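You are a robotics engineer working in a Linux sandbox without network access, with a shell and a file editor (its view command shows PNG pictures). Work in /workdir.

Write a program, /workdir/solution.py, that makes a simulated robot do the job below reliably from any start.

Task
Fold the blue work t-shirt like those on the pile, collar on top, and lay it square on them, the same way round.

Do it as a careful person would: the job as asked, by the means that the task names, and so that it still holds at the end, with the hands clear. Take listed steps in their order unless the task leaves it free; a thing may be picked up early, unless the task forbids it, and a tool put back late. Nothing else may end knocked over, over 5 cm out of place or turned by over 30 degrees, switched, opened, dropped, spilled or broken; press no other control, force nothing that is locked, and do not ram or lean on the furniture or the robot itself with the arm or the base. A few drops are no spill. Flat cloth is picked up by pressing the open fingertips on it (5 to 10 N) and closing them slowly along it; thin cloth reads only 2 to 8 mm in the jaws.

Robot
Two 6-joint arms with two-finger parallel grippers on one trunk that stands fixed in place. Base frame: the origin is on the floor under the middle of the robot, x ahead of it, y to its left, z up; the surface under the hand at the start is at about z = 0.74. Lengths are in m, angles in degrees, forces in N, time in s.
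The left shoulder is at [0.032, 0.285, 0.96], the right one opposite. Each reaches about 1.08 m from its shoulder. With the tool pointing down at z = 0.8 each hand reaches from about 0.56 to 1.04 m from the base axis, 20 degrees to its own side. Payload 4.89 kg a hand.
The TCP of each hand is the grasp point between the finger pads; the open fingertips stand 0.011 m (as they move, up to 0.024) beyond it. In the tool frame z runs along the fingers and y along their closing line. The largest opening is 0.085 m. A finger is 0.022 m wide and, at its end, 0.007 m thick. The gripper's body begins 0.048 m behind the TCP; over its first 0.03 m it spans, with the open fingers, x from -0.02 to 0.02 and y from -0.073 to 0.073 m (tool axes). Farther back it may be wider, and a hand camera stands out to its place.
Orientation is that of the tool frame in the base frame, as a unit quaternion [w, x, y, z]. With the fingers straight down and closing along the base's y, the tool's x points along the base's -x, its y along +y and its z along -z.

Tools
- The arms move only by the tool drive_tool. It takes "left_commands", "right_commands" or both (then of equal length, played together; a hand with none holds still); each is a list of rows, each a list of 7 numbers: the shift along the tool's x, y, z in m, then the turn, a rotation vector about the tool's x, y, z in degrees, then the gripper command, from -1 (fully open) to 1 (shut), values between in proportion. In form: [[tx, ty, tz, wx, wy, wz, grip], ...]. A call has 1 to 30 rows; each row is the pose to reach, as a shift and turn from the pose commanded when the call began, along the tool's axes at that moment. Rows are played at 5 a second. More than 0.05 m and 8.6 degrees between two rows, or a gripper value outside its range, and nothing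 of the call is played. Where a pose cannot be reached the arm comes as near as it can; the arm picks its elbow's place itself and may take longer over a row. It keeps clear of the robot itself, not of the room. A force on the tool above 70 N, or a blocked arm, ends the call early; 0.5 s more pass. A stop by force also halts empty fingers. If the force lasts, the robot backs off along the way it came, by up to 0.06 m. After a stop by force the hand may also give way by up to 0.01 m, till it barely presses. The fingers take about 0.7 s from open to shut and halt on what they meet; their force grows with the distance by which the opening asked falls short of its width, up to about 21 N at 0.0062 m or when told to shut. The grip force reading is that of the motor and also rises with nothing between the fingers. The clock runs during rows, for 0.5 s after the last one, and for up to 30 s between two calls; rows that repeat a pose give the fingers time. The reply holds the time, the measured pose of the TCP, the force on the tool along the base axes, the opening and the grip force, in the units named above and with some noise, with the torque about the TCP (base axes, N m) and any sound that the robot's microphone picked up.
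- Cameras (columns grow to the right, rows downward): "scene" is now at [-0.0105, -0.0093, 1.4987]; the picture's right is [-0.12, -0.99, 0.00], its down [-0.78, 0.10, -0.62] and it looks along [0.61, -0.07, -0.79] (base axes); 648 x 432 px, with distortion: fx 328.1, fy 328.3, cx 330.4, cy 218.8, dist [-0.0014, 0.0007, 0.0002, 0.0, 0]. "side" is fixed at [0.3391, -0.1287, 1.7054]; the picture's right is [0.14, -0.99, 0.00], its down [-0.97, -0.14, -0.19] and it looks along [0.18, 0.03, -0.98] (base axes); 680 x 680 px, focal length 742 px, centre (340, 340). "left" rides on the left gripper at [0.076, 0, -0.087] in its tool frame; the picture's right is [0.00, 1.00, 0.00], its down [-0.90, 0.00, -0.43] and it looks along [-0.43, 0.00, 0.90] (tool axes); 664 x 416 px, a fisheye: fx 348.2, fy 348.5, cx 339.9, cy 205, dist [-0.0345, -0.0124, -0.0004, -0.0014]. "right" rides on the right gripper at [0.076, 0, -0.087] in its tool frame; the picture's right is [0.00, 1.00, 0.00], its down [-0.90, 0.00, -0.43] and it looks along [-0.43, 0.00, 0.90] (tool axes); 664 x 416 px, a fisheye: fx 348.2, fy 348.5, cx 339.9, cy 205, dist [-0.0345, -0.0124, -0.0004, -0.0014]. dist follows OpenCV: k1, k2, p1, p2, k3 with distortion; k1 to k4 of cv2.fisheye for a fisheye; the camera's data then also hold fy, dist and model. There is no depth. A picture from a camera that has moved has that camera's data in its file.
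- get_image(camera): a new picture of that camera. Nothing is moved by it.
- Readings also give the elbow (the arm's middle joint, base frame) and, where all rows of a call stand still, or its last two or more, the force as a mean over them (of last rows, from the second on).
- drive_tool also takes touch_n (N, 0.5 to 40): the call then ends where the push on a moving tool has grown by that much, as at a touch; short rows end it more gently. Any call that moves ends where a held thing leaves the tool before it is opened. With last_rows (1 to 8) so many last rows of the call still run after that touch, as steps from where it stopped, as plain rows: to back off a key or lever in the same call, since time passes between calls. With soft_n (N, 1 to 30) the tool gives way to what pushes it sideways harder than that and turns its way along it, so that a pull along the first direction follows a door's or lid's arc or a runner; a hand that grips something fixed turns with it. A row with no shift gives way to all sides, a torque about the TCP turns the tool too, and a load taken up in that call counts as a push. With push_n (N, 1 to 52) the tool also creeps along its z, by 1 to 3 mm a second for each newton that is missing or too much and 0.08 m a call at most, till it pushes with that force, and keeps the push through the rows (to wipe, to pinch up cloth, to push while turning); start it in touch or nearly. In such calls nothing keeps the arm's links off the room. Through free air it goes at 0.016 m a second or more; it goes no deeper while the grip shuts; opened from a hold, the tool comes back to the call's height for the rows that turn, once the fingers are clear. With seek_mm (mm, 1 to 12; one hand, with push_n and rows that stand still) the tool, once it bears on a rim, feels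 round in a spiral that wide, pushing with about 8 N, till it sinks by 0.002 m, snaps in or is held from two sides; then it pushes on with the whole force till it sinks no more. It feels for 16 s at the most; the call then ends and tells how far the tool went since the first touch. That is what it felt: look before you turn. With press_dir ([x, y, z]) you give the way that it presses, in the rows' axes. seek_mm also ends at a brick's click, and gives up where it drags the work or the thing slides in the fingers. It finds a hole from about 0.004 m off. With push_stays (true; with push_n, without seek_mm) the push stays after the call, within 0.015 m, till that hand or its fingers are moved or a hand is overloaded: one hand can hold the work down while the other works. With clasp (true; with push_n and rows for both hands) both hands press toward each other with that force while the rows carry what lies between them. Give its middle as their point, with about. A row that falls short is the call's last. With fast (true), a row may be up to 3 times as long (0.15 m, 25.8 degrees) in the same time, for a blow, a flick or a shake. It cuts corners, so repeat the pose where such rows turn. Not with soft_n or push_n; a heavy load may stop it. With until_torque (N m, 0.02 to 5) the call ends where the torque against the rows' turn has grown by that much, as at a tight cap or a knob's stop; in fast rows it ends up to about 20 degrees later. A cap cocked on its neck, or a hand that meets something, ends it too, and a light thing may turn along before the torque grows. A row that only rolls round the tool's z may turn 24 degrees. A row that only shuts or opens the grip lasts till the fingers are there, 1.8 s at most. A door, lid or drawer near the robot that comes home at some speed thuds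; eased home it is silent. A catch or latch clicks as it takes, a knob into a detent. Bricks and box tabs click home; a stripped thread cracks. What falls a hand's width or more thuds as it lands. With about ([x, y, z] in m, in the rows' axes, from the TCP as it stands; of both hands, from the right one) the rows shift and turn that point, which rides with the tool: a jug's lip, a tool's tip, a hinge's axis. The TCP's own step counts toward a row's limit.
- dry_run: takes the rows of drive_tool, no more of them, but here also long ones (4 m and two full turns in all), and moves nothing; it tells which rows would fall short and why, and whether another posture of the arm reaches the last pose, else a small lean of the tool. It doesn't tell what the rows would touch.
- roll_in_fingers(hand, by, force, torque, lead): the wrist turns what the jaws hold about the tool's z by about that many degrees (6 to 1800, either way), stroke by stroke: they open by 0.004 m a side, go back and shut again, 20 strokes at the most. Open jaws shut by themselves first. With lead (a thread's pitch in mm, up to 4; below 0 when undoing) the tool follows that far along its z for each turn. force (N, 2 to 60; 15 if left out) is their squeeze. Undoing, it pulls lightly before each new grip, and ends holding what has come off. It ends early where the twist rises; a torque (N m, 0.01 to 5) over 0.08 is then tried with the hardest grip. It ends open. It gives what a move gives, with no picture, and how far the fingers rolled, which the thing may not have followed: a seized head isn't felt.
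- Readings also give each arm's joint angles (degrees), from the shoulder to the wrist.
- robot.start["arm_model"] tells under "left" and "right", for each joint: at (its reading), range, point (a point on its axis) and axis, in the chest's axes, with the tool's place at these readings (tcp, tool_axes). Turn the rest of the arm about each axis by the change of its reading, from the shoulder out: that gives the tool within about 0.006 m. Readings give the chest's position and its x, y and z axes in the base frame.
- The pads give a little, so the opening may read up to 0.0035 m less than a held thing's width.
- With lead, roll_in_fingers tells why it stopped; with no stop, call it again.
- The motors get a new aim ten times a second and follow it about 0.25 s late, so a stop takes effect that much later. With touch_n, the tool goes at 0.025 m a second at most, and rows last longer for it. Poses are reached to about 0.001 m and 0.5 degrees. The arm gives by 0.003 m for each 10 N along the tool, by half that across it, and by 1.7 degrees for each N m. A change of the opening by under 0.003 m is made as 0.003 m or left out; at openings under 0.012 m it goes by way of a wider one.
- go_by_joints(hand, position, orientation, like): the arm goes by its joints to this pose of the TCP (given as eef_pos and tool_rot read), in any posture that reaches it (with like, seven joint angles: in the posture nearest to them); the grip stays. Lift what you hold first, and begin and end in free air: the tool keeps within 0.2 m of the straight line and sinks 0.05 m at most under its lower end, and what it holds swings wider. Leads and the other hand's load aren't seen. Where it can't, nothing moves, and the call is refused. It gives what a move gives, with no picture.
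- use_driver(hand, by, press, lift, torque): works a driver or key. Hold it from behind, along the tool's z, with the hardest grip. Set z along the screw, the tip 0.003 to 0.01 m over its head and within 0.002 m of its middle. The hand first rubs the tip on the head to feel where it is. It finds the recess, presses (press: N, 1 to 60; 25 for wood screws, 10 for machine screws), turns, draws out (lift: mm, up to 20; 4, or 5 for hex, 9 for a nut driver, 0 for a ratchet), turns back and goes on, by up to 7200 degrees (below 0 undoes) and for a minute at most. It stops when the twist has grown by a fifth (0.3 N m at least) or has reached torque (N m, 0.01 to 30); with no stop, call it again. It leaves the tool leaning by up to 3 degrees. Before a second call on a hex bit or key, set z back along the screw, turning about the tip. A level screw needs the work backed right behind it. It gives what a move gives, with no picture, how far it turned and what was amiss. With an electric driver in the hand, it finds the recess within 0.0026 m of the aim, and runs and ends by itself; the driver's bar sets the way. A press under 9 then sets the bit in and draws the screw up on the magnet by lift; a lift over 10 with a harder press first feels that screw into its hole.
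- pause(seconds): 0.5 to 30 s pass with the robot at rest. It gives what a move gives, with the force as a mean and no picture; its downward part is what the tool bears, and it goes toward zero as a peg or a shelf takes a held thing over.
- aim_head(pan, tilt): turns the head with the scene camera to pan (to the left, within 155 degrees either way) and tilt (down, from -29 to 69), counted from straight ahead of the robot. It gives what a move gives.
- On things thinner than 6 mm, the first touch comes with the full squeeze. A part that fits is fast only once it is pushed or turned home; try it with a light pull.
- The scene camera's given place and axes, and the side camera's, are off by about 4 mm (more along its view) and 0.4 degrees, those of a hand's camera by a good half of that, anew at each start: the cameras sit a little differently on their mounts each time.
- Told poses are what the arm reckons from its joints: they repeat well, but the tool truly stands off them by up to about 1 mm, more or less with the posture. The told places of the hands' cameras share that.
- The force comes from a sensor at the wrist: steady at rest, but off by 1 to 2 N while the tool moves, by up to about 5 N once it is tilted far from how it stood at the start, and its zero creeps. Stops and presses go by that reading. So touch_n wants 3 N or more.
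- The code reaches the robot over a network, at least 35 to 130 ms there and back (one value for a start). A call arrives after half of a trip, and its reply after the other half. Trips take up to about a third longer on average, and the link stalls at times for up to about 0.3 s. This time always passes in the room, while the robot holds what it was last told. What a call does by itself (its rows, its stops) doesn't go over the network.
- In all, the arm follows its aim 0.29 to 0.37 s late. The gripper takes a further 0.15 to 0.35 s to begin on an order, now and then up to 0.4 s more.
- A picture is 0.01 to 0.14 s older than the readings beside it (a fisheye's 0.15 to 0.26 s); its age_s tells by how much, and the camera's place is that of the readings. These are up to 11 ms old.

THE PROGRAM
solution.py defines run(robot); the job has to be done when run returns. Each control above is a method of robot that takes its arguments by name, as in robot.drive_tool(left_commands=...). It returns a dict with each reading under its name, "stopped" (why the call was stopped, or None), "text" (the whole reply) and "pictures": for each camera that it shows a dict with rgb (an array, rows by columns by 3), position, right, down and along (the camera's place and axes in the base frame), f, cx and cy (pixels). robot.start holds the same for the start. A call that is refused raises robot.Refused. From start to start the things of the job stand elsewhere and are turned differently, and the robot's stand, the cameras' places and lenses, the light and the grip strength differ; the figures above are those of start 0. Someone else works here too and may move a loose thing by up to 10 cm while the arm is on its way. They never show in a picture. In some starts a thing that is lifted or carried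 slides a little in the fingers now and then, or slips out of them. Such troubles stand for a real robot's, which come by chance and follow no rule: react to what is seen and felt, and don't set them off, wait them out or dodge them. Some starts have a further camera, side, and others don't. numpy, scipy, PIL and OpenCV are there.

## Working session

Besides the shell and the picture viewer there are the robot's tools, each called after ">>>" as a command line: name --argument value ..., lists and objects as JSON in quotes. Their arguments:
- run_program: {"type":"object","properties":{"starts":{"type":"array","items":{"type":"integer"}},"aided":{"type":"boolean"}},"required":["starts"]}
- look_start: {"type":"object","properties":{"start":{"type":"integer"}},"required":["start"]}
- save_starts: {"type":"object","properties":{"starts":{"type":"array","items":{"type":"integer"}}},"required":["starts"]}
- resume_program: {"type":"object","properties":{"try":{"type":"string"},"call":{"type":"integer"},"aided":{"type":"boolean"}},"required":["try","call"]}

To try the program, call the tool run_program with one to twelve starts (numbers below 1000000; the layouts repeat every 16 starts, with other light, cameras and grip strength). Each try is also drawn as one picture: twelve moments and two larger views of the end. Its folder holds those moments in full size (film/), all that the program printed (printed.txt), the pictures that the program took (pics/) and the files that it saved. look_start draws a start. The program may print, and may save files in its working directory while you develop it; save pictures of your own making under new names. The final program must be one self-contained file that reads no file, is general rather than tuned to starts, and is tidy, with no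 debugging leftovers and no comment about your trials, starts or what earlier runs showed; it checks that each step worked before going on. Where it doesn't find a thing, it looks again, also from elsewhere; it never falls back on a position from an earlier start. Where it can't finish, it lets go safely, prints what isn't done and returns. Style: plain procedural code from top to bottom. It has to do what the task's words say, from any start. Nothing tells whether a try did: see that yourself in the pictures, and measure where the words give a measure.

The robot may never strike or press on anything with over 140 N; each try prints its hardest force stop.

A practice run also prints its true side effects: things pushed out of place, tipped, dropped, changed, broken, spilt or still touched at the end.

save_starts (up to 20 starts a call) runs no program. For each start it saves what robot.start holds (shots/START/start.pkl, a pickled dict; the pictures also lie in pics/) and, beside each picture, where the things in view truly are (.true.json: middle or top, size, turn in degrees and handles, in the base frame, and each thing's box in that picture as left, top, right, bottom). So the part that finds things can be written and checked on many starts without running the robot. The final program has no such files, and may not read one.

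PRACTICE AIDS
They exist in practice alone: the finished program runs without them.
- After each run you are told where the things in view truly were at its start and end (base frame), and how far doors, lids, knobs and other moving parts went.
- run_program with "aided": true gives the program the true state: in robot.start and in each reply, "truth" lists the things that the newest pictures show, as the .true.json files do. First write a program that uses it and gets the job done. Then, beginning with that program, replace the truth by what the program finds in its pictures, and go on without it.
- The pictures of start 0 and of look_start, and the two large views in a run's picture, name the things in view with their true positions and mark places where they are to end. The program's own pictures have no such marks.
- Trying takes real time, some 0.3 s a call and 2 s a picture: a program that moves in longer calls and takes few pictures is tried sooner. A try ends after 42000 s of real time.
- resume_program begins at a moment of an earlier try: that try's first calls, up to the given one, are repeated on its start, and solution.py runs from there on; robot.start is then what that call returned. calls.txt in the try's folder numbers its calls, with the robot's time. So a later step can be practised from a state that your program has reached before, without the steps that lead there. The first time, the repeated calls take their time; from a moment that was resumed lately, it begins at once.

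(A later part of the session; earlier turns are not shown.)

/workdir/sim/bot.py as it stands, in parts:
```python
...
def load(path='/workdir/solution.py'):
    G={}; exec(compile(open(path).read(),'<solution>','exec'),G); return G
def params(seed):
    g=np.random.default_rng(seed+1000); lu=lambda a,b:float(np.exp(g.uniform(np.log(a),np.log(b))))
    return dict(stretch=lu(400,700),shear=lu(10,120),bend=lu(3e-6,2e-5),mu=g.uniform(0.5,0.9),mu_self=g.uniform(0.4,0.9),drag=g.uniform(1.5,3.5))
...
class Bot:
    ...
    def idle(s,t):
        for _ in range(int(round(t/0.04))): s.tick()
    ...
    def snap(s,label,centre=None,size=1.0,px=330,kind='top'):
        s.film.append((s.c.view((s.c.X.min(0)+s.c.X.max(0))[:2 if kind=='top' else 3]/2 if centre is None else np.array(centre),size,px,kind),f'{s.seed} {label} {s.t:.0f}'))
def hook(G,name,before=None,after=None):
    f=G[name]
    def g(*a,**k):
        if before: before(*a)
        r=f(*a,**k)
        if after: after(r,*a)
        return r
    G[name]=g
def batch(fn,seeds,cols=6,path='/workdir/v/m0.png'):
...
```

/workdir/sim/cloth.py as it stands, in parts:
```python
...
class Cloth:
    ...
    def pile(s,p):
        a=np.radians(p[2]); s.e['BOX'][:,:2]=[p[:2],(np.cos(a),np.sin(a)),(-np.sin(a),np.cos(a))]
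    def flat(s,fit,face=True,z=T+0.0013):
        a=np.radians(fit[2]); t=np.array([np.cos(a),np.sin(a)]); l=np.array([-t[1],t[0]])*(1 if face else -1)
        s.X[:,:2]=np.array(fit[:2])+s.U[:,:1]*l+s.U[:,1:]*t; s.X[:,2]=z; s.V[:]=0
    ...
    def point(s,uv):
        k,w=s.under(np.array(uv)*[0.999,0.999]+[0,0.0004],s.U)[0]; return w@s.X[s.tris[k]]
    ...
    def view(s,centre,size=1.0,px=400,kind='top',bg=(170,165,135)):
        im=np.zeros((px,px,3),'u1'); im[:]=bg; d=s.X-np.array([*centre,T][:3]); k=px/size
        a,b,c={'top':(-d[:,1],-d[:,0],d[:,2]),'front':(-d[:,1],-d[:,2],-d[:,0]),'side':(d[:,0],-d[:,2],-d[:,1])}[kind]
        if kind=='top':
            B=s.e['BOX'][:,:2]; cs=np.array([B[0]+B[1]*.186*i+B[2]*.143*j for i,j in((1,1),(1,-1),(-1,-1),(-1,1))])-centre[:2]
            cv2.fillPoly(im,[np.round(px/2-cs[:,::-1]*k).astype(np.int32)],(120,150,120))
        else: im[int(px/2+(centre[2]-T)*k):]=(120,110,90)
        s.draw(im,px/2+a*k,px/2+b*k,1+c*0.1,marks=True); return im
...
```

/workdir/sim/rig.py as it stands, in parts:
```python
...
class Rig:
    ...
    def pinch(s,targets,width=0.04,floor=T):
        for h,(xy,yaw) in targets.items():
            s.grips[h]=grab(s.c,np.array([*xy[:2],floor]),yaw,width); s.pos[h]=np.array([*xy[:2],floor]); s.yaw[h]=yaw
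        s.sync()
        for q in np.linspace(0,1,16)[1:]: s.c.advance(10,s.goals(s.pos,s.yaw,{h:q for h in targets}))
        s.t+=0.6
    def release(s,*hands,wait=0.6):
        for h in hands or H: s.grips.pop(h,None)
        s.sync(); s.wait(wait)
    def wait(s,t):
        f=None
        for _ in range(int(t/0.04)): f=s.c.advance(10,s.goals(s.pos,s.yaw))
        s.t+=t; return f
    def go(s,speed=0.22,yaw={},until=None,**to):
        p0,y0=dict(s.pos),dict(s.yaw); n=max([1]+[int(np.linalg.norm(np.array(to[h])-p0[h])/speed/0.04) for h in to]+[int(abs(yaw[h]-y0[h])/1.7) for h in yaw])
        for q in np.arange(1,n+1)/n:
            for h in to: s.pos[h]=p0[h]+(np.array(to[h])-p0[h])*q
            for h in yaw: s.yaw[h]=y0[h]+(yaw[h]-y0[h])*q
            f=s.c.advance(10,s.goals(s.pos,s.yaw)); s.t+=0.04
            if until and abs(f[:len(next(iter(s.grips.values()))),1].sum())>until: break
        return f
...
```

View /workdir/v/m0.png

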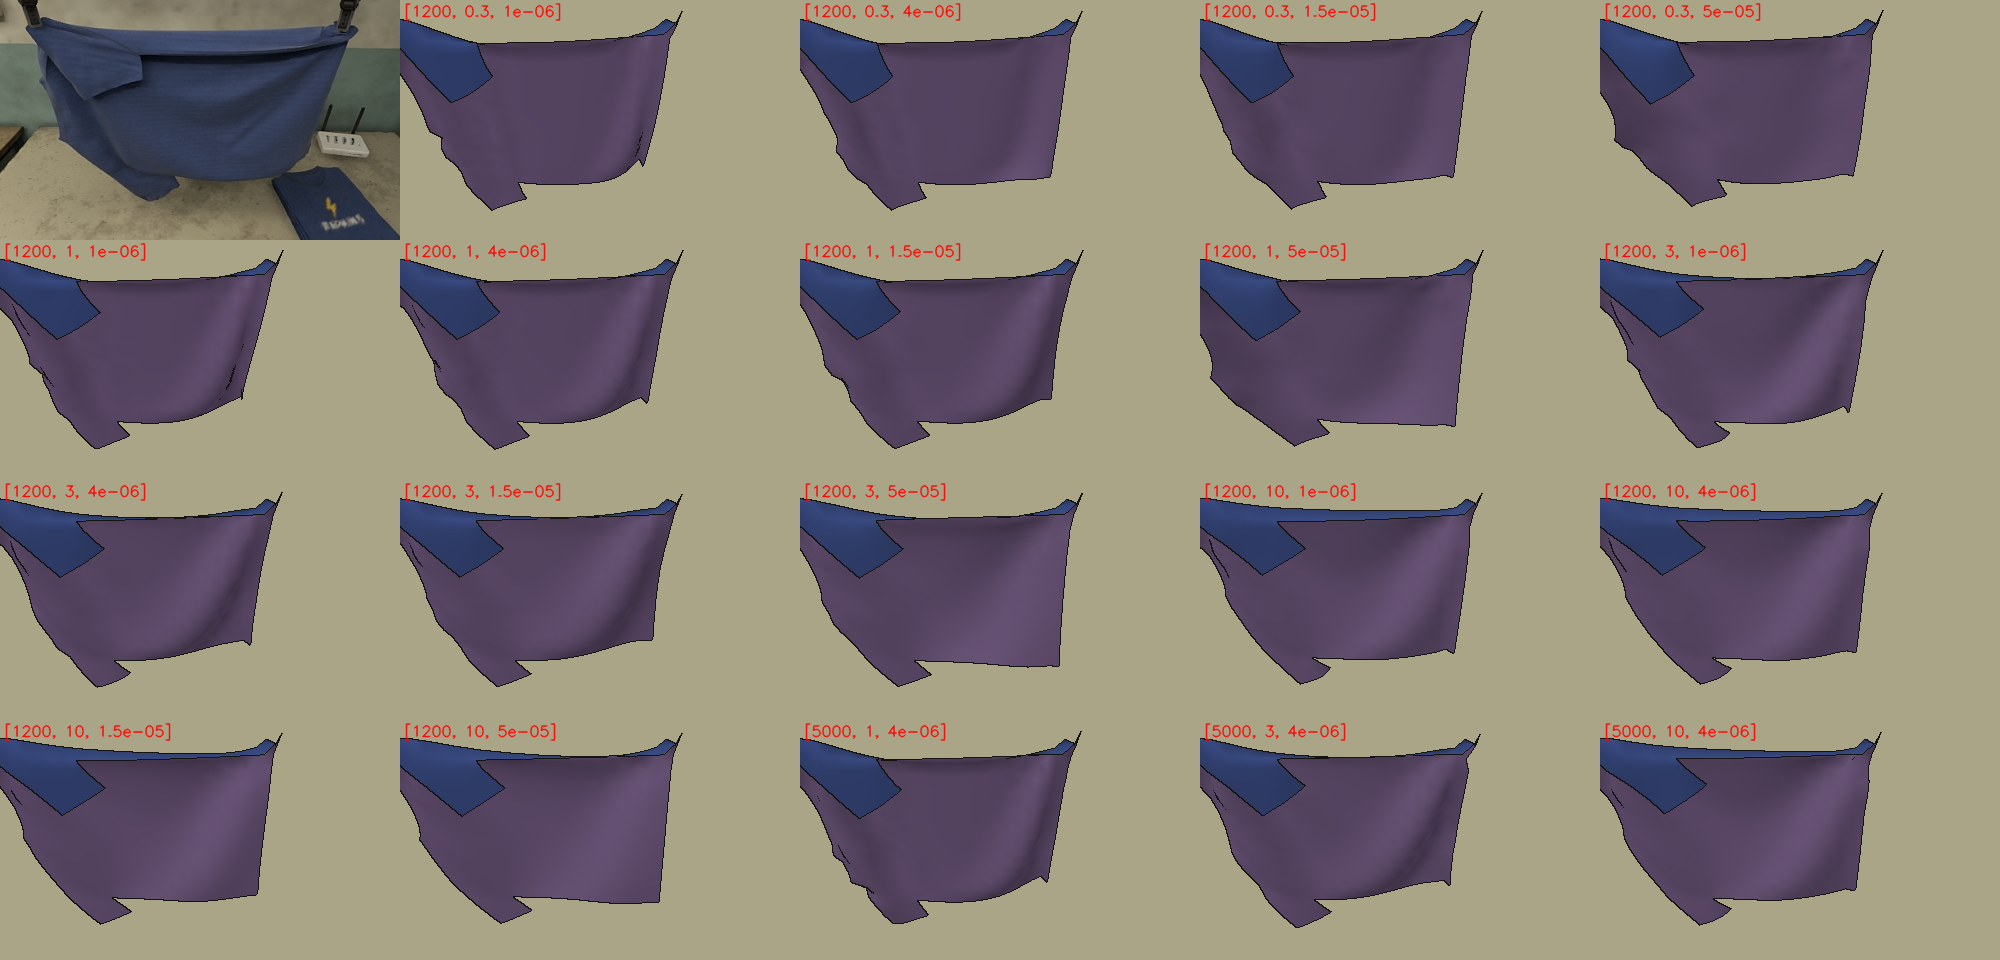

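```bash
cd /workdir/sim && cat >> bot.py <<'EOF'
def prepare(seed,**par):
    os.makedirs(f'/tmp/s{seed}',exist_ok=True); os.chdir(f'/tmp/s{seed}'); os.system('rm -f *')
    G=load(); b=Bot(G,seed,**par); S=G['S']; G['save']=G['topview']=G['watch']=lambda *a,**k:None
    def survey(): S['pile']=b.pile.copy(); S['bench']=dict(b.bench); return b.c.X.mean(0)[:2].astype(float)
    G['survey']=survey
    return G,b,S
def score(b,pile=None):
    """size and edge errors of the folded shirt against the pile (cm), fill of its box, height"""
    c=b.c; pile=b.pile if pile is None else pile; a=np.radians(pile[2]); d=c.X[:,:2]-pile[:2]; u,v=d@[np.cos(a),np.sin(a)],d@[-np.sin(a),np.cos(a)]
    im=c.view(pile[:2],0.6,300,bg=(0,0,0)); o=c.e['OUT'][:90000].reshape(300,300,4); m=o[...,3]!=0; box=cv2.minAreaRect(np.argwhere(m).astype('f4'))
    n=c.point((0,0.025))[:2]-pile[:2]
    return f"far {100*(u.max()-.186):+.1f} near {100*(-u.min()-.186):+.1f} left {100*(v.max()-.143):+.1f} right {100*(-v.min()-.143):+.1f} neck {100*(n@[-np.sin(a),np.cos(a)]):+.1f} fill {m.sum()/np.prod(box[1]):.2f} front {(o[...,3]<0).sum()/m.sum():.2f} top {100*(c.X[:,2].max()-0.779):.1f}"
EOF
cat > r2.py <<'EOF'
from bot import *
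def one(seed):
    G,b,S=prepare(seed); t0=time.time()
    def spread():
        fit=np.array([max(b.bench['front']+0.3,0.7),min(b.bench['left']-0.05,0.48),-90.]); b.c.flat(fit); b.c.still=0
        G['look_along'](fit,{"left": [-0.06, 0.28], "right": [-0.08, 0.8]},0.085); return fit
    G['spread_out']=spread; n=[0]
    def carried(*a):
        n[0]+=1
        if n[0] in (2,): b.snap('carry',kind='top')
        if n[0] in (4,): b.snap('carry',kind='front',size=0.6); b.snap('carry',kind='side',size=0.6)
    hook(G,'carry',after=carried); hook(G,'inspect_strip',before=lambda *a:(b.idle(1),b.snap('strip',size=0.8),b.c.X.__imul__([1,1,-1]),b.snap('below',size=0.8),b.c.X.__imul__([1,1,-1])))
    G['run'](b); b.snap('end',b.pile[:2],0.6); return b.film,f'{seed} t={b.t:.0f} real={time.time()-t0:.0f} {score(b)} {b.warn[:2]}'
batch(one,[0,1,5,6,11,13])
EOF
export OMP_NUM_THREADS=1 OPENBLAS_NUM_THREADS=1; time python3 r2.py
```

```text
the sides were not folded
the shirt was not laid on the pile
the sides were not folded
0 t=60 real=10 far +12.7 near -6.3 left +1.6 right +7.7 neck -6.3 fill 0.89 front 1.00 top 5.6 []
1 t=9 real=1 far +50.3 near -52.5 left +58.1 right -29.4 neck +58.8 fill nan front nan top 7.0 []
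5 t=60 real=12 far +3.3 near +4.2 left +1.0 right +12.6 neck -4.4 fill 0.75 front 0.98 top 8.6 []
6 t=9 real=0 far +19.2 near +11.4 left +70.3 right -30.5 neck +80.7 fill 0.97 front 1.00 top -3.8 []
11 t=59 real=13 far +2.6 near -0.2 left +4.4 right +3.2 neck -4.3 fill 0.87 front 0.99 top 4.3 []
13 t=37 real=4 far +8.6 near -10.0 left +77.2 right -39.7 neck +87.7 fill 0.90 front 1.00 top -0.9 []/workdir/sim/bot.py:165: RuntimeWarning: invalid value encountered in scalar divide
  return f"far {100*(u.max()-.186):+.1f} near {100*(-u.min()-.186):+.1f} left {100*(v.max()-.143):+.1f} right {100*(-v.min()-.143):+.1f} neck {100*(n@[-np.sin(a),np.cos(a)]):+.1f} fill {m.sum()/np.prod(box[1]):.2f} front {(o[...,3]<0).sum()/m.sum():.2f} top {100*(c.X[:,2].max()-0.779):.1f}"

real	0m26.748s
user	0m46.579s
sys	0m0.310s
```

View /workdir/v/m0.png

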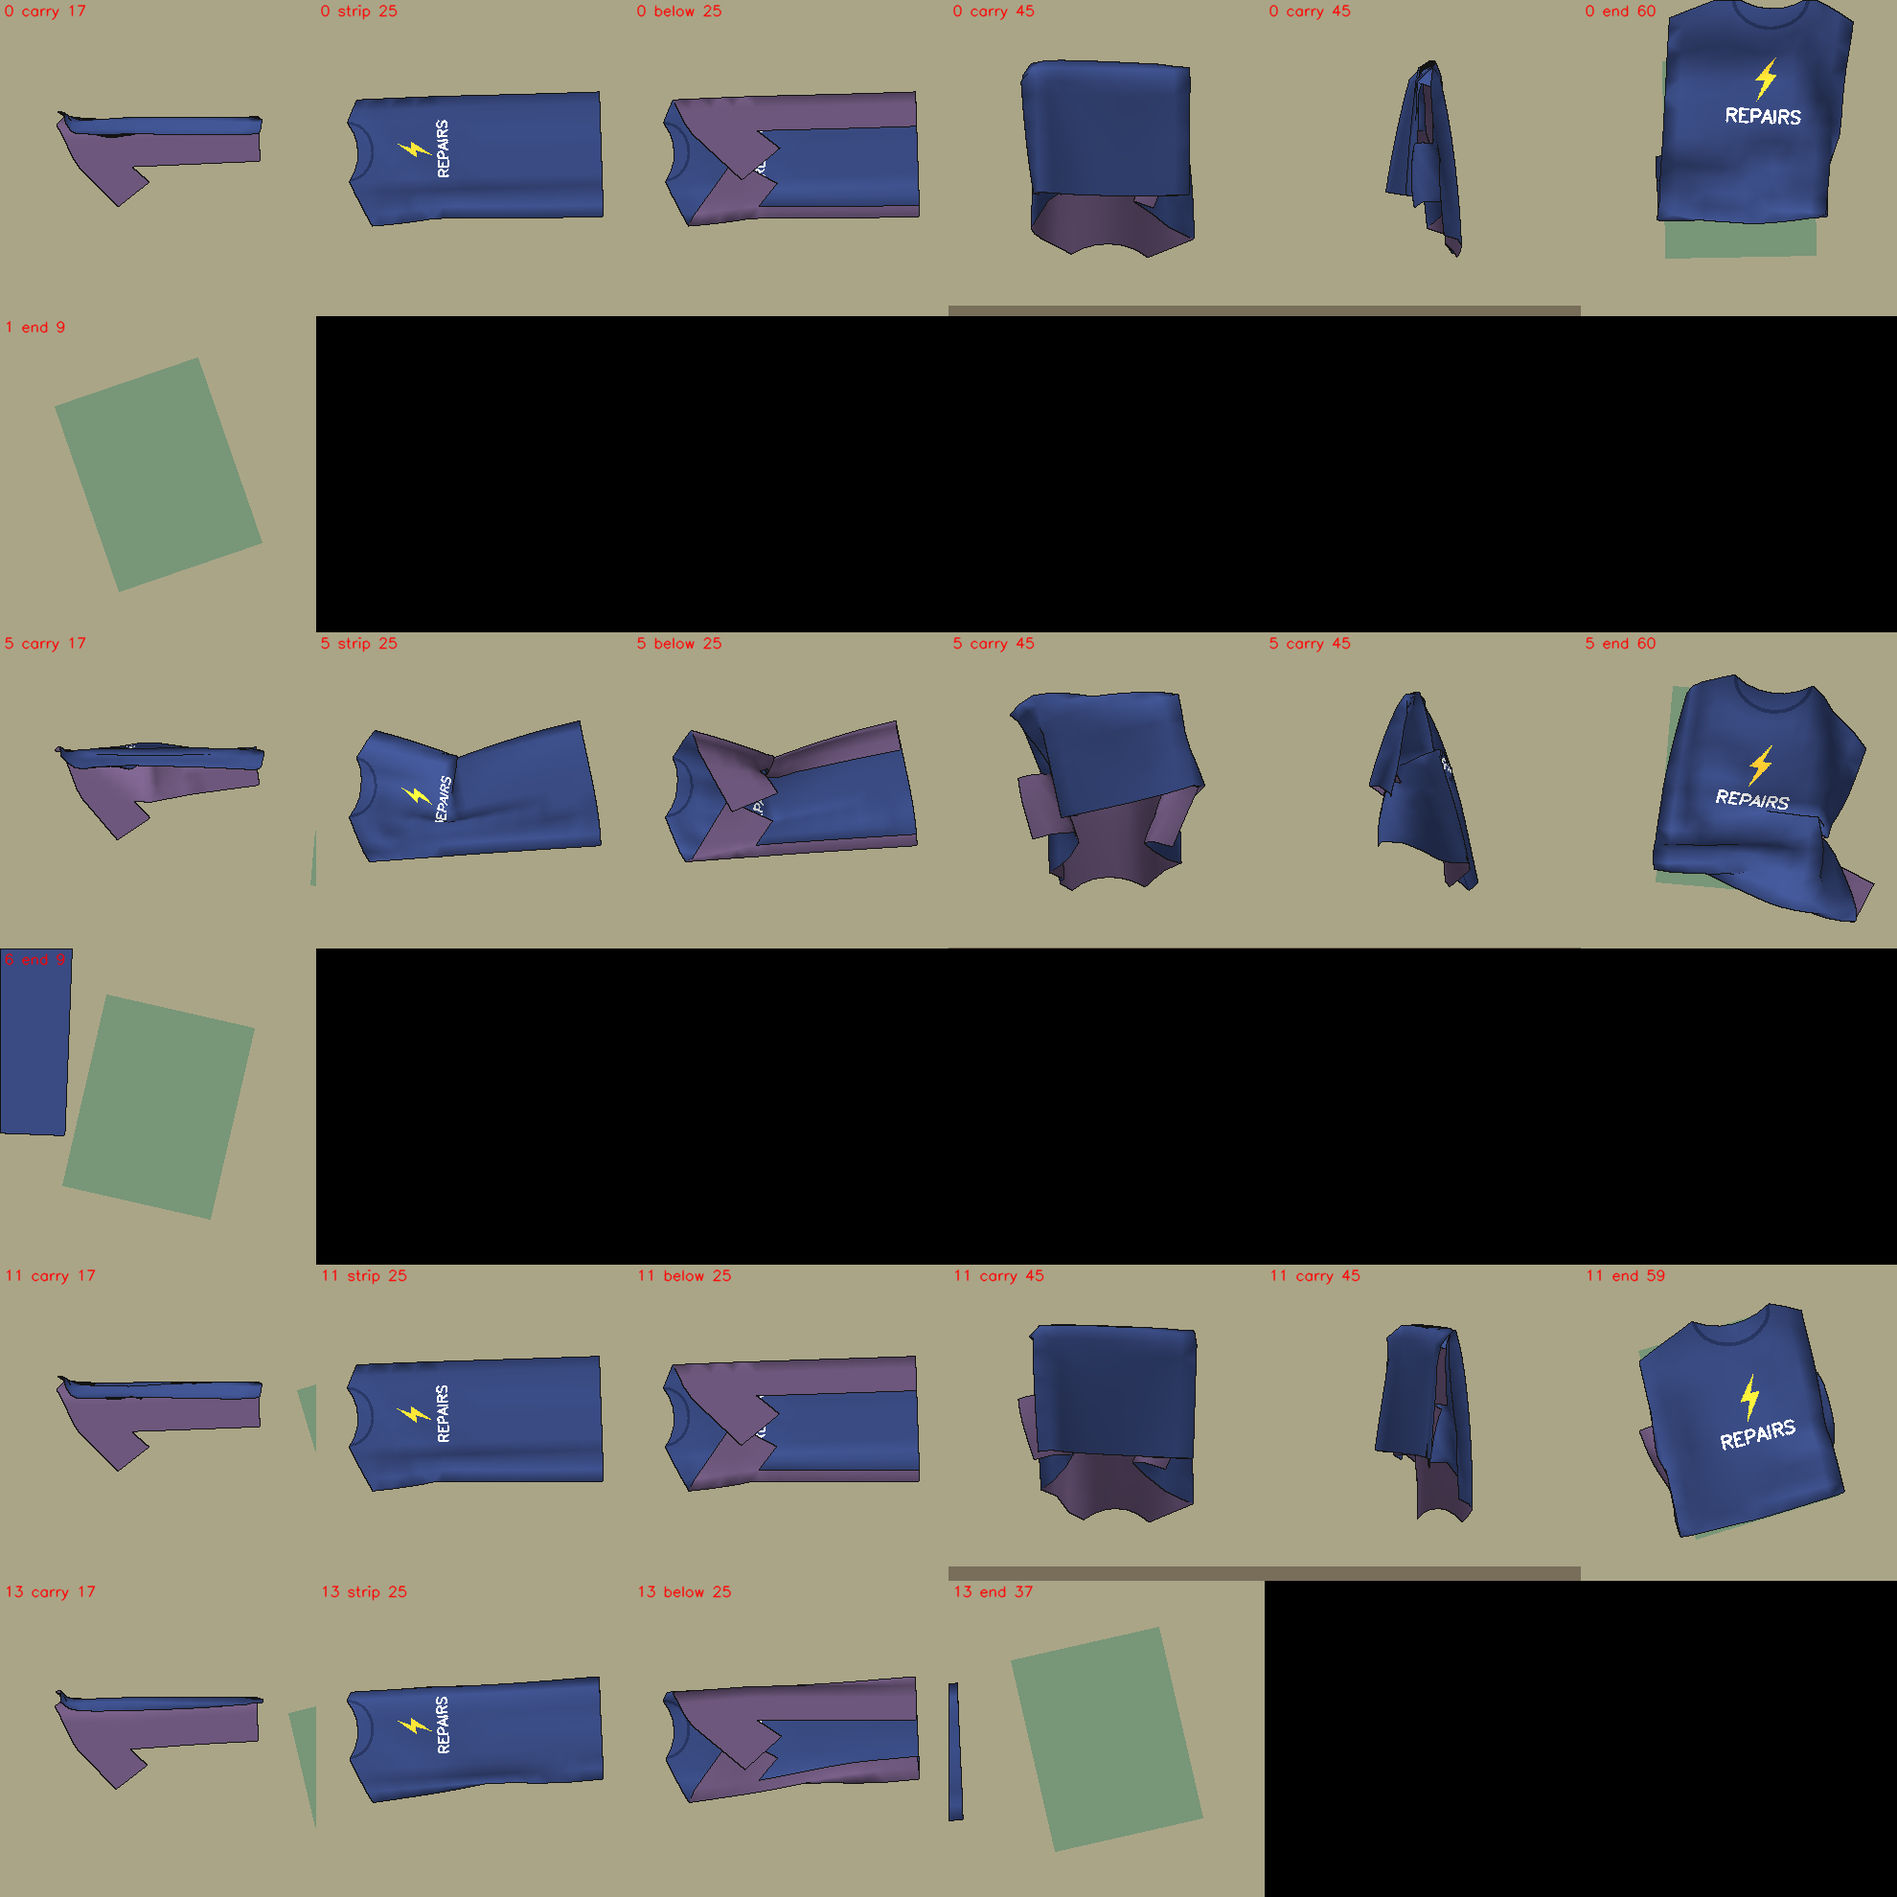

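```bash
grep -v "pic \|truth" /tmp/s1/log.txt | cut -c1-200 | tail -8; grep -v "pic \|truth" /tmp/s13/log.txt | cut -c1-200 | tail -12
```

```text
variant 1 {'first': 'right', 'wipe': 0, 'pinch': 0.04, 'stretch': 0.04, 'pull': 0.005, 'last pinch': 0.04}
pile goal [0.465, -0.241, 19.0]
t=3.1 n=9 real=1 | l [0.64 0.2  1.01] F[0.0, 0.0, 0.0] w=0.085 | r [ 0.62 -0.32  1.01] F[0.0, 0.0, 0.0] w=0.085
t=5.8 n=6 real=0 | l [0.557 0.45  0.882] F[0.0, 0.0, 0.0] w=0.045 | r [ 0.557 -0.16   0.882] F[0.0, 0.0, 0.0] w=0.045
target left [0.557, 0.45] [0.0, -1.0] 0 ->
target right [0.557, -0.16] [-0.0, 1.0] 0 ->
TROUBLE the sides were not folded
t=8.6 n=8 real=0 | l [0.42 0.62 1.05] F[0.0, 0.0, 0.0] w=0.045 | r [ 0.42 -0.4   1.05] F[0.0, 0.0, 0.0] w=0.045
t=22.6 n=17 real=1 | l [0.43  0.438 0.776] F[0.4, -0.6, 0.7] w=0.004 | r [ 0.463 -0.148  0.776] F[0.0, 0.5, -0.0] w=0.004
t=24.4 n=4 real=0 | l [0.395 0.436 0.806] F[0.0, 0.0, 0.0] w=0.03 | r [ 0.428 -0.15   0.806] F[0.0, 0.0, 0.0] w=0.03
t=27.4 n=6 real=0 | l [0.559 0.357 1.01 ] F[0.0, 0.0, 0.0] w=0.085 | r [ 0.58  -0.022  1.01 ] F[0.0, 0.0, 0.0] w=0.085
strip collars [(2.1, [0.576, 0.485, -85.29])] [0.551, 0.487, -86.792]
strip edges {-1: [-0.192, -0.177], 1: [0.093, 0.092]}
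t=30.3 n=9 real=0 | l [0.559 0.357 1.01 ] F[0.0, 0.0, 0.0] w=0.085 | r [ 0.426 -0.47   1.14 ] F[0.0, 0.0, 0.0] w=0.085
pile seen [0.588, -0.434, 13.0] 0.29 [([0.592, -0.432], np.float64(13.0))]
t=34.0 n=12 real=0 | l [0.465 0.097 0.882] F[0.0, 0.0, 0.0] w=0.045 | r [0.75  0.12  0.882] F[0.0, 0.0, 0.0] w=0.045
target left [0.465, 0.097] [0.997, 0.083] 0 -> [0.448, 0.095] [0.997, 0.083]
target right [0.75, 0.12] [-0.997, -0.083] 0 ->
TROUBLE the shirt was not laid on the pile
t=36.9 n=9 real=0 | l [0.42 0.62 1.05] F[0.0, 0.0, 0.0] w=0.045 | r [ 0.42 -0.4   1.05] F[0.0, 0.0, 0.0] w=0.045
```

```bash
cd /workdir/sim && cat > ex.py <<'EOF'
from bot import *
class Ex(Rig):
    """shirt top at x=0.64 looking toward -x; plan(across,down)"""
    def __init__(s,seed,face,**par):
        s.par={**params(seed),**par}; super().__init__(**s.par); s.seed=seed; s.c.flat([0.64,0,180],face); s.film=[]; s.pile=np.array([0.45,-1.0,0]); s.c.pile(s.pile); s.rng=np.random.default_rng(seed)
    def snap(s,l,kind='top',size=0.75,centre=None):
        c=s.c; s.film.append((c.view((c.X.min(0)+c.X.max(0))[:2 if kind=='top' else 3]/2 if centre is None else centre,size,280,kind),f"{s.seed} {l}"+(f" b{s.par['bend']*1e6:.0f} s{s.par['shear']:.0f}" if not s.film else '')))
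    def take(s,a,b,yaws=(0,0),width=0.04,floor=T):
        n=lambda:s.rng.normal(0,0.003,2); s.pinch({'left':(np.array(a)+n(),yaws[0]),'right':(np.array(b)+n(),yaws[1])},width,floor)
    def arc(s,a,b,h,end=0.012,stretch=0.01,floor=T):
        A,B=s.pos['left'].copy(),s.pos['right'].copy(); u=(A-B)/np.linalg.norm(A-B)*stretch/2
        for q,z in ((0.12,0.55),(0.3,0.9),(0.5,1),(0.75,0.8),(0.92,0.45),(1,0)):
            s.go(left=[*(A[:2]+(np.array(a)-A[:2])*q+u[:2]*(q<1)),floor+end+h*z],right=[*(B[:2]+(np.array(b)-B[:2])*q-u[:2]*(q<1)),floor+end+h*z],speed=0.15)
        s.wait(0.3); s.release()
    def line(s,mid,z,span,ang=90,speed=0.2):
        d=np.array([np.cos(np.radians(ang)),np.sin(np.radians(ang))])*span/2; s.go(left=[*(mid+d),z],right=[*(mid-d),z],speed=speed)
    def span(s): return np.linalg.norm(s.pos['left']-s.pos['right'])
    def done(s):
        s.wait(1); s.snap('end',size=0.55,centre=s.pile[:2]); return s.film,f'{s.seed} {score(s)}'
P=lambda a,d:np.array([0.64-d,a])
def sleeves_in(r):
    r.take(P(0.295,0.225),P(-0.295,0.225),(90-37,90+37)); r.arc(P(0.14,0.225),P(-0.14,0.225),0.05,stretch=0)
def sides(r):
    for s in (1,-1):
        r.take(P(s*0.2,0.08),P(s*0.205,0.622),(90,90)); r.arc(P(s*0.085,0.08),P(s*0.08,0.622),0.05)
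def hem(r):
    r.take(P(0.115,0.625),P(-0.115,0.625),(0,0)); r.arc(P(0.115,0.125),P(-0.115,0.125),0.14)
EOF
cat > e1.py <<'EOF'
from ex import *
def C(seed):
    r=Ex(seed,False); sleeves_in(r); r.snap('sleeves'); sides(r); r.snap('sides'); hem(r); r.snap('hem')
    x=r.c.X[:,0].min(); r.take([x+0.02,0.115],[x+0.02,-0.115],(90,90)); sp=r.span()+0.005; p=r.pile[:2]
    r.line(np.array([x+0.25,0]),T+0.3,sp); r.line(np.array([x+0.3,0]),T+0.46,sp); r.line(p+[0.186,0],T+0.46,sp); r.wait(1); r.snap('hang','front',0.55); r.snap('hang','side',0.55)
    for a,z in ((0.186,0.37),(0.17,0.33),(-0.12,0.05),(-0.17,0.015)): r.line(p+[a,0],0.779+z,sp)
    r.release(); return r.done()
def B(seed):
    r=Ex(seed,False); sleeves_in(r); r.snap('sleeves'); sides(r); r.snap('sides')
    r.take(P(0.108,0.055),P(-0.108,0.055),(0,0)); sp=r.span()+0.005; p=r.pile[:2]
    r.line(P(0,0.4),T+0.4,sp); r.line(P(0,0.5),T+0.7,sp); r.line(p+[-0.08,0],T+0.7,sp); r.wait(1); r.snap('hang','front',0.7); r.snap('hang','side',0.7)
    for a,z in ((-0.09,0.59),(-0.07,0.55),(0.186,0.31),(0.22,0.27)): r.line(p+[a,0],0.779+z,sp)
    r.snap('turn')
    for a,z in ((0.1,0.25),(-0.07,0.08),(-0.135,0.015)): r.line(p+[a,0],0.779+z,sp)
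    r.release(); return r.done()
batch(C,[0,1,2,3],7,'/workdir/v/m1.png'); batch(B,[0,1,2,3],7,'/workdir/v/m2.png')
cv2.imwrite('/workdir/v/m0.png',np.vstack([cv2.imread(f'/workdir/v/m{k}.png') for k in (1,2)]))
EOF
export OMP_NUM_THREADS=1 OPENBLAS_NUM_THREADS=1; time python3 e1.py
```

```text
0 far -3.7 near +1.3 left +8.8 right +6.9 neck -0.4 fill 0.77 front 0.85 top 5.4
1 far -2.7 near +3.0 left +3.4 right +7.1 neck +0.2 fill 0.83 front 0.80 top 4.4
2 far -3.0 near +2.8 left +2.2 right +8.2 neck -0.7 fill 0.80 front 0.80 top 6.9
3 far -5.3 near +2.0 left +11.9 right +6.6 neck +4.0 fill 0.71 front 0.47 top 6.2
0 far -6.0 near +3.9 left +4.7 right +14.9 neck -0.8 fill 0.76 front 0.97 top 9.1
1 far -1.4 near -1.8 left +4.0 right +1.9 neck -1.9 fill 0.83 front 0.99 top 9.5
2 far +1.4 near +1.7 left +8.3 right +9.3 neck +0.2 fill 0.87 front 0.99 top 0.7
3 far -9.0 near +4.5 left +7.0 right +2.7 neck +3.6 fill 0.87 front 1.00 top 10.6
real	0m25.577s
user	0m47.951s
sys	0m0.128s
```

View /workdir/v/m0.png

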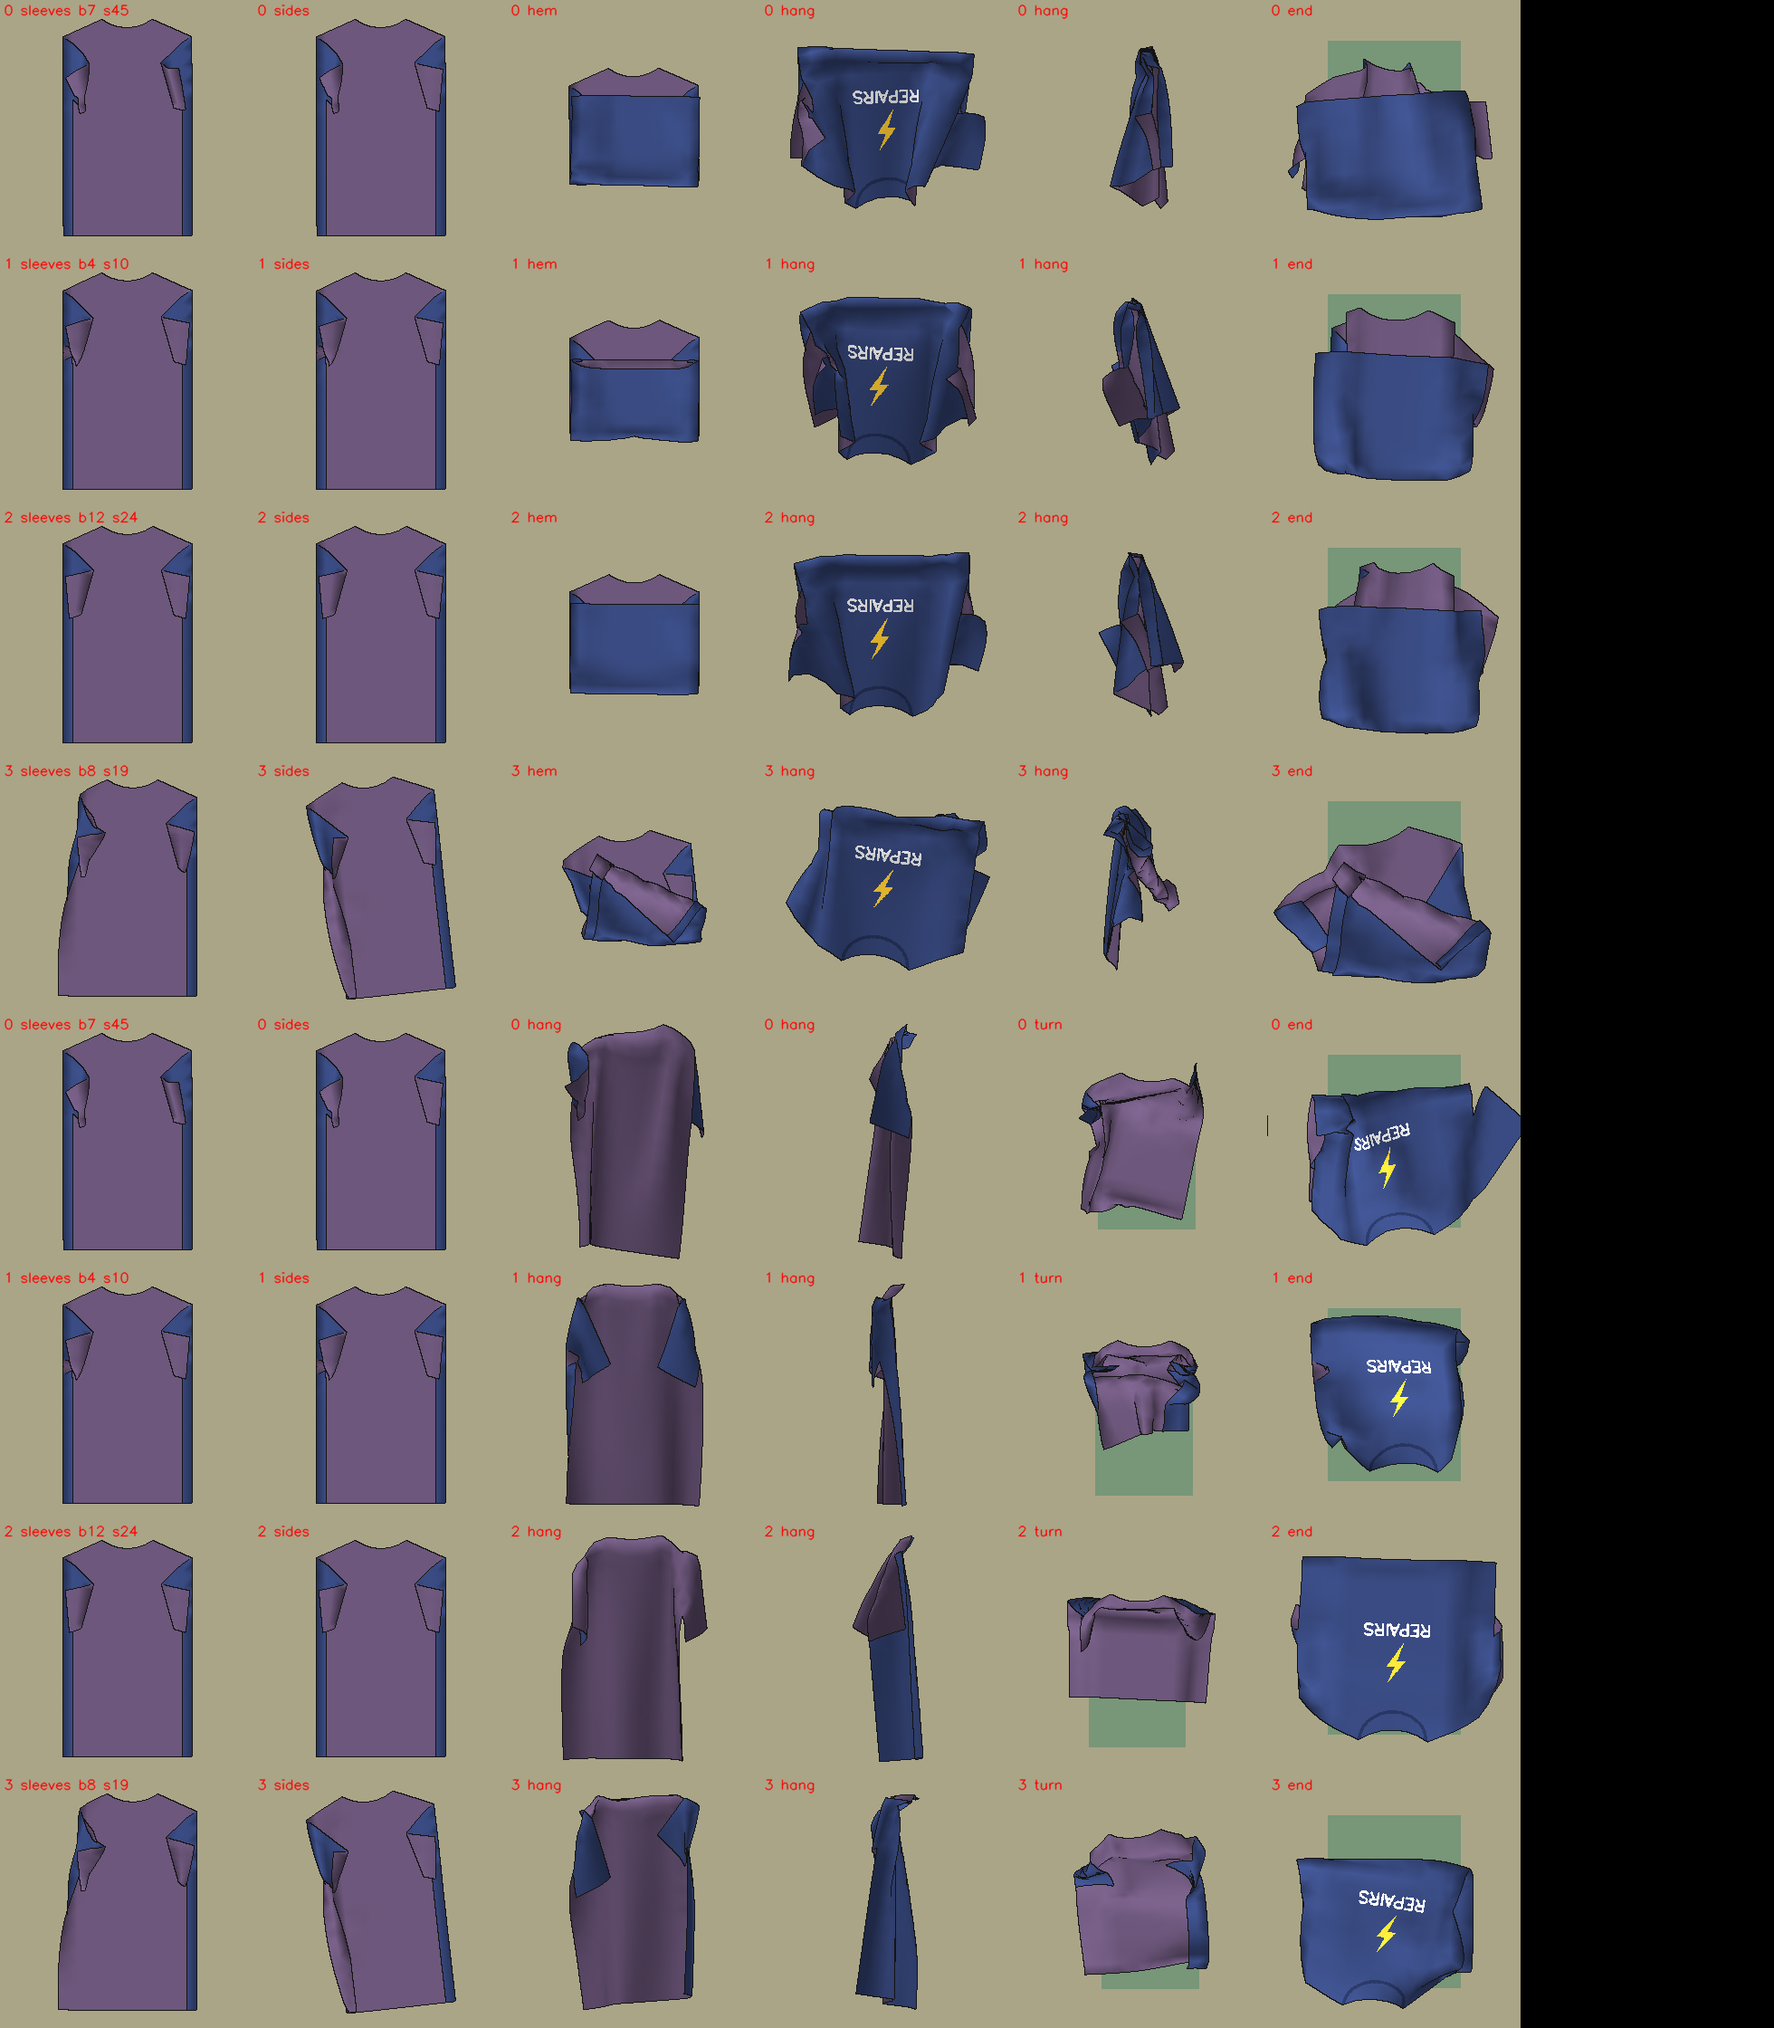

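```bash
cd /workdir/sim && cat > e2.py <<'EOF'
from ex import *
def side(r,s,mode):
    if mode==0:    # sleeve tip and hem corner together
        r.take(P(s*0.325,0.192),P(s*0.205,0.622),(0,0)); r.arc(P(-s*0.035,0.192),P(s*0.083,0.622),0.1,stretch=0)
    else:          # sleeve in first, then shoulder and hem corner
        r.pinch({'left':(P(s*0.325,0.192),90)}); p=r.pos['left']
        for a,z in ((0.28,0.05),(0.2,0.08),(0.15,0.04),(0.135,0.015)): r.go(left=[*P(s*a,0.2),T+z])
        r.release()
        r.take(P(s*0.195,0.08),P(s*0.205,0.622),(0,0) if mode==1 else (90,90)); r.arc(P(s*0.088,0.08),P(s*0.08,0.622),0.05)
def chest(r,yaw=0):
    r.take(P(0.108,0.05),P(-0.108,0.05),(yaw,yaw)); sp=r.span()+0.005
    for d,z in ((0.2,0.16),(0.372,0.29),(0.42,0.29)): r.line(P(0,d),T+z,sp)
    r.snap('up','front',0.55)
    for d,z in ((0.55,0.17),(0.66,0.05),(0.694,0.015)): r.line(P(0,d),T+z,sp)
    r.release()
def drag(r,up=0.07):
    X=r.c.X; x1=X[:,0].max(); y0=np.percentile(X[:,1],1); r.pile=np.array([x1-0.186,y0-0.143-0.06,180]); r.c.pile(r.pile)
    r.take([x1-0.02,y0+0.015],[x1-0.26,y0+0.015],(0,0)); sp=r.span()+0.005; x=x1-0.14
    for y,z in ((y0,0.04),(y0-0.04,up),(r.pile[1]-0.08,up),(r.pile[1]-0.135,0.055)): r.line(np.array([x,y]),T+z,sp,0)
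    r.release()
def E(seed):
    r=Ex(seed,False); mode=seed%3; side(r,1,mode); side(r,-1,mode); r.snap(f'sides {mode}'); chest(r,90*(seed//3%2)); r.snap('chest',size=0.55); drag(r); r.snap('end','side',0.55); return r.done()
batch(E,list(range(6)),-5)
EOF
export OMP_NUM_THREADS=1 OPENBLAS_NUM_THREADS=1; time python3 e2.py
```

```text
0 far +1.3 near -4.2 left -2.6 right +14.9 neck -6.3 fill 0.77 front 0.93 top 6.1
1 far +2.1 near +1.9 left +0.4 right +10.5 neck +1.3 fill 0.77 front 0.96 top 6.8
2 far +7.7 near -8.9 left -2.0 right +35.3 neck +2.6 fill 0.76 front 0.99 top 6.1
3 far -1.2 near +6.9 left +0.3 right +6.6 neck -2.7 fill 0.87 front 1.00 top 6.6
4 far +2.5 near +5.6 left -1.7 right +7.4 neck -5.8 fill 0.73 front 0.95 top 6.4
5 far -7.4 near +14.4 left -5.8 right +26.7 neck -27.3 fill 0.70 front 0.95 top 5.7
real	0m20.091s
user	0m38.376s
sys	0m0.138s
```

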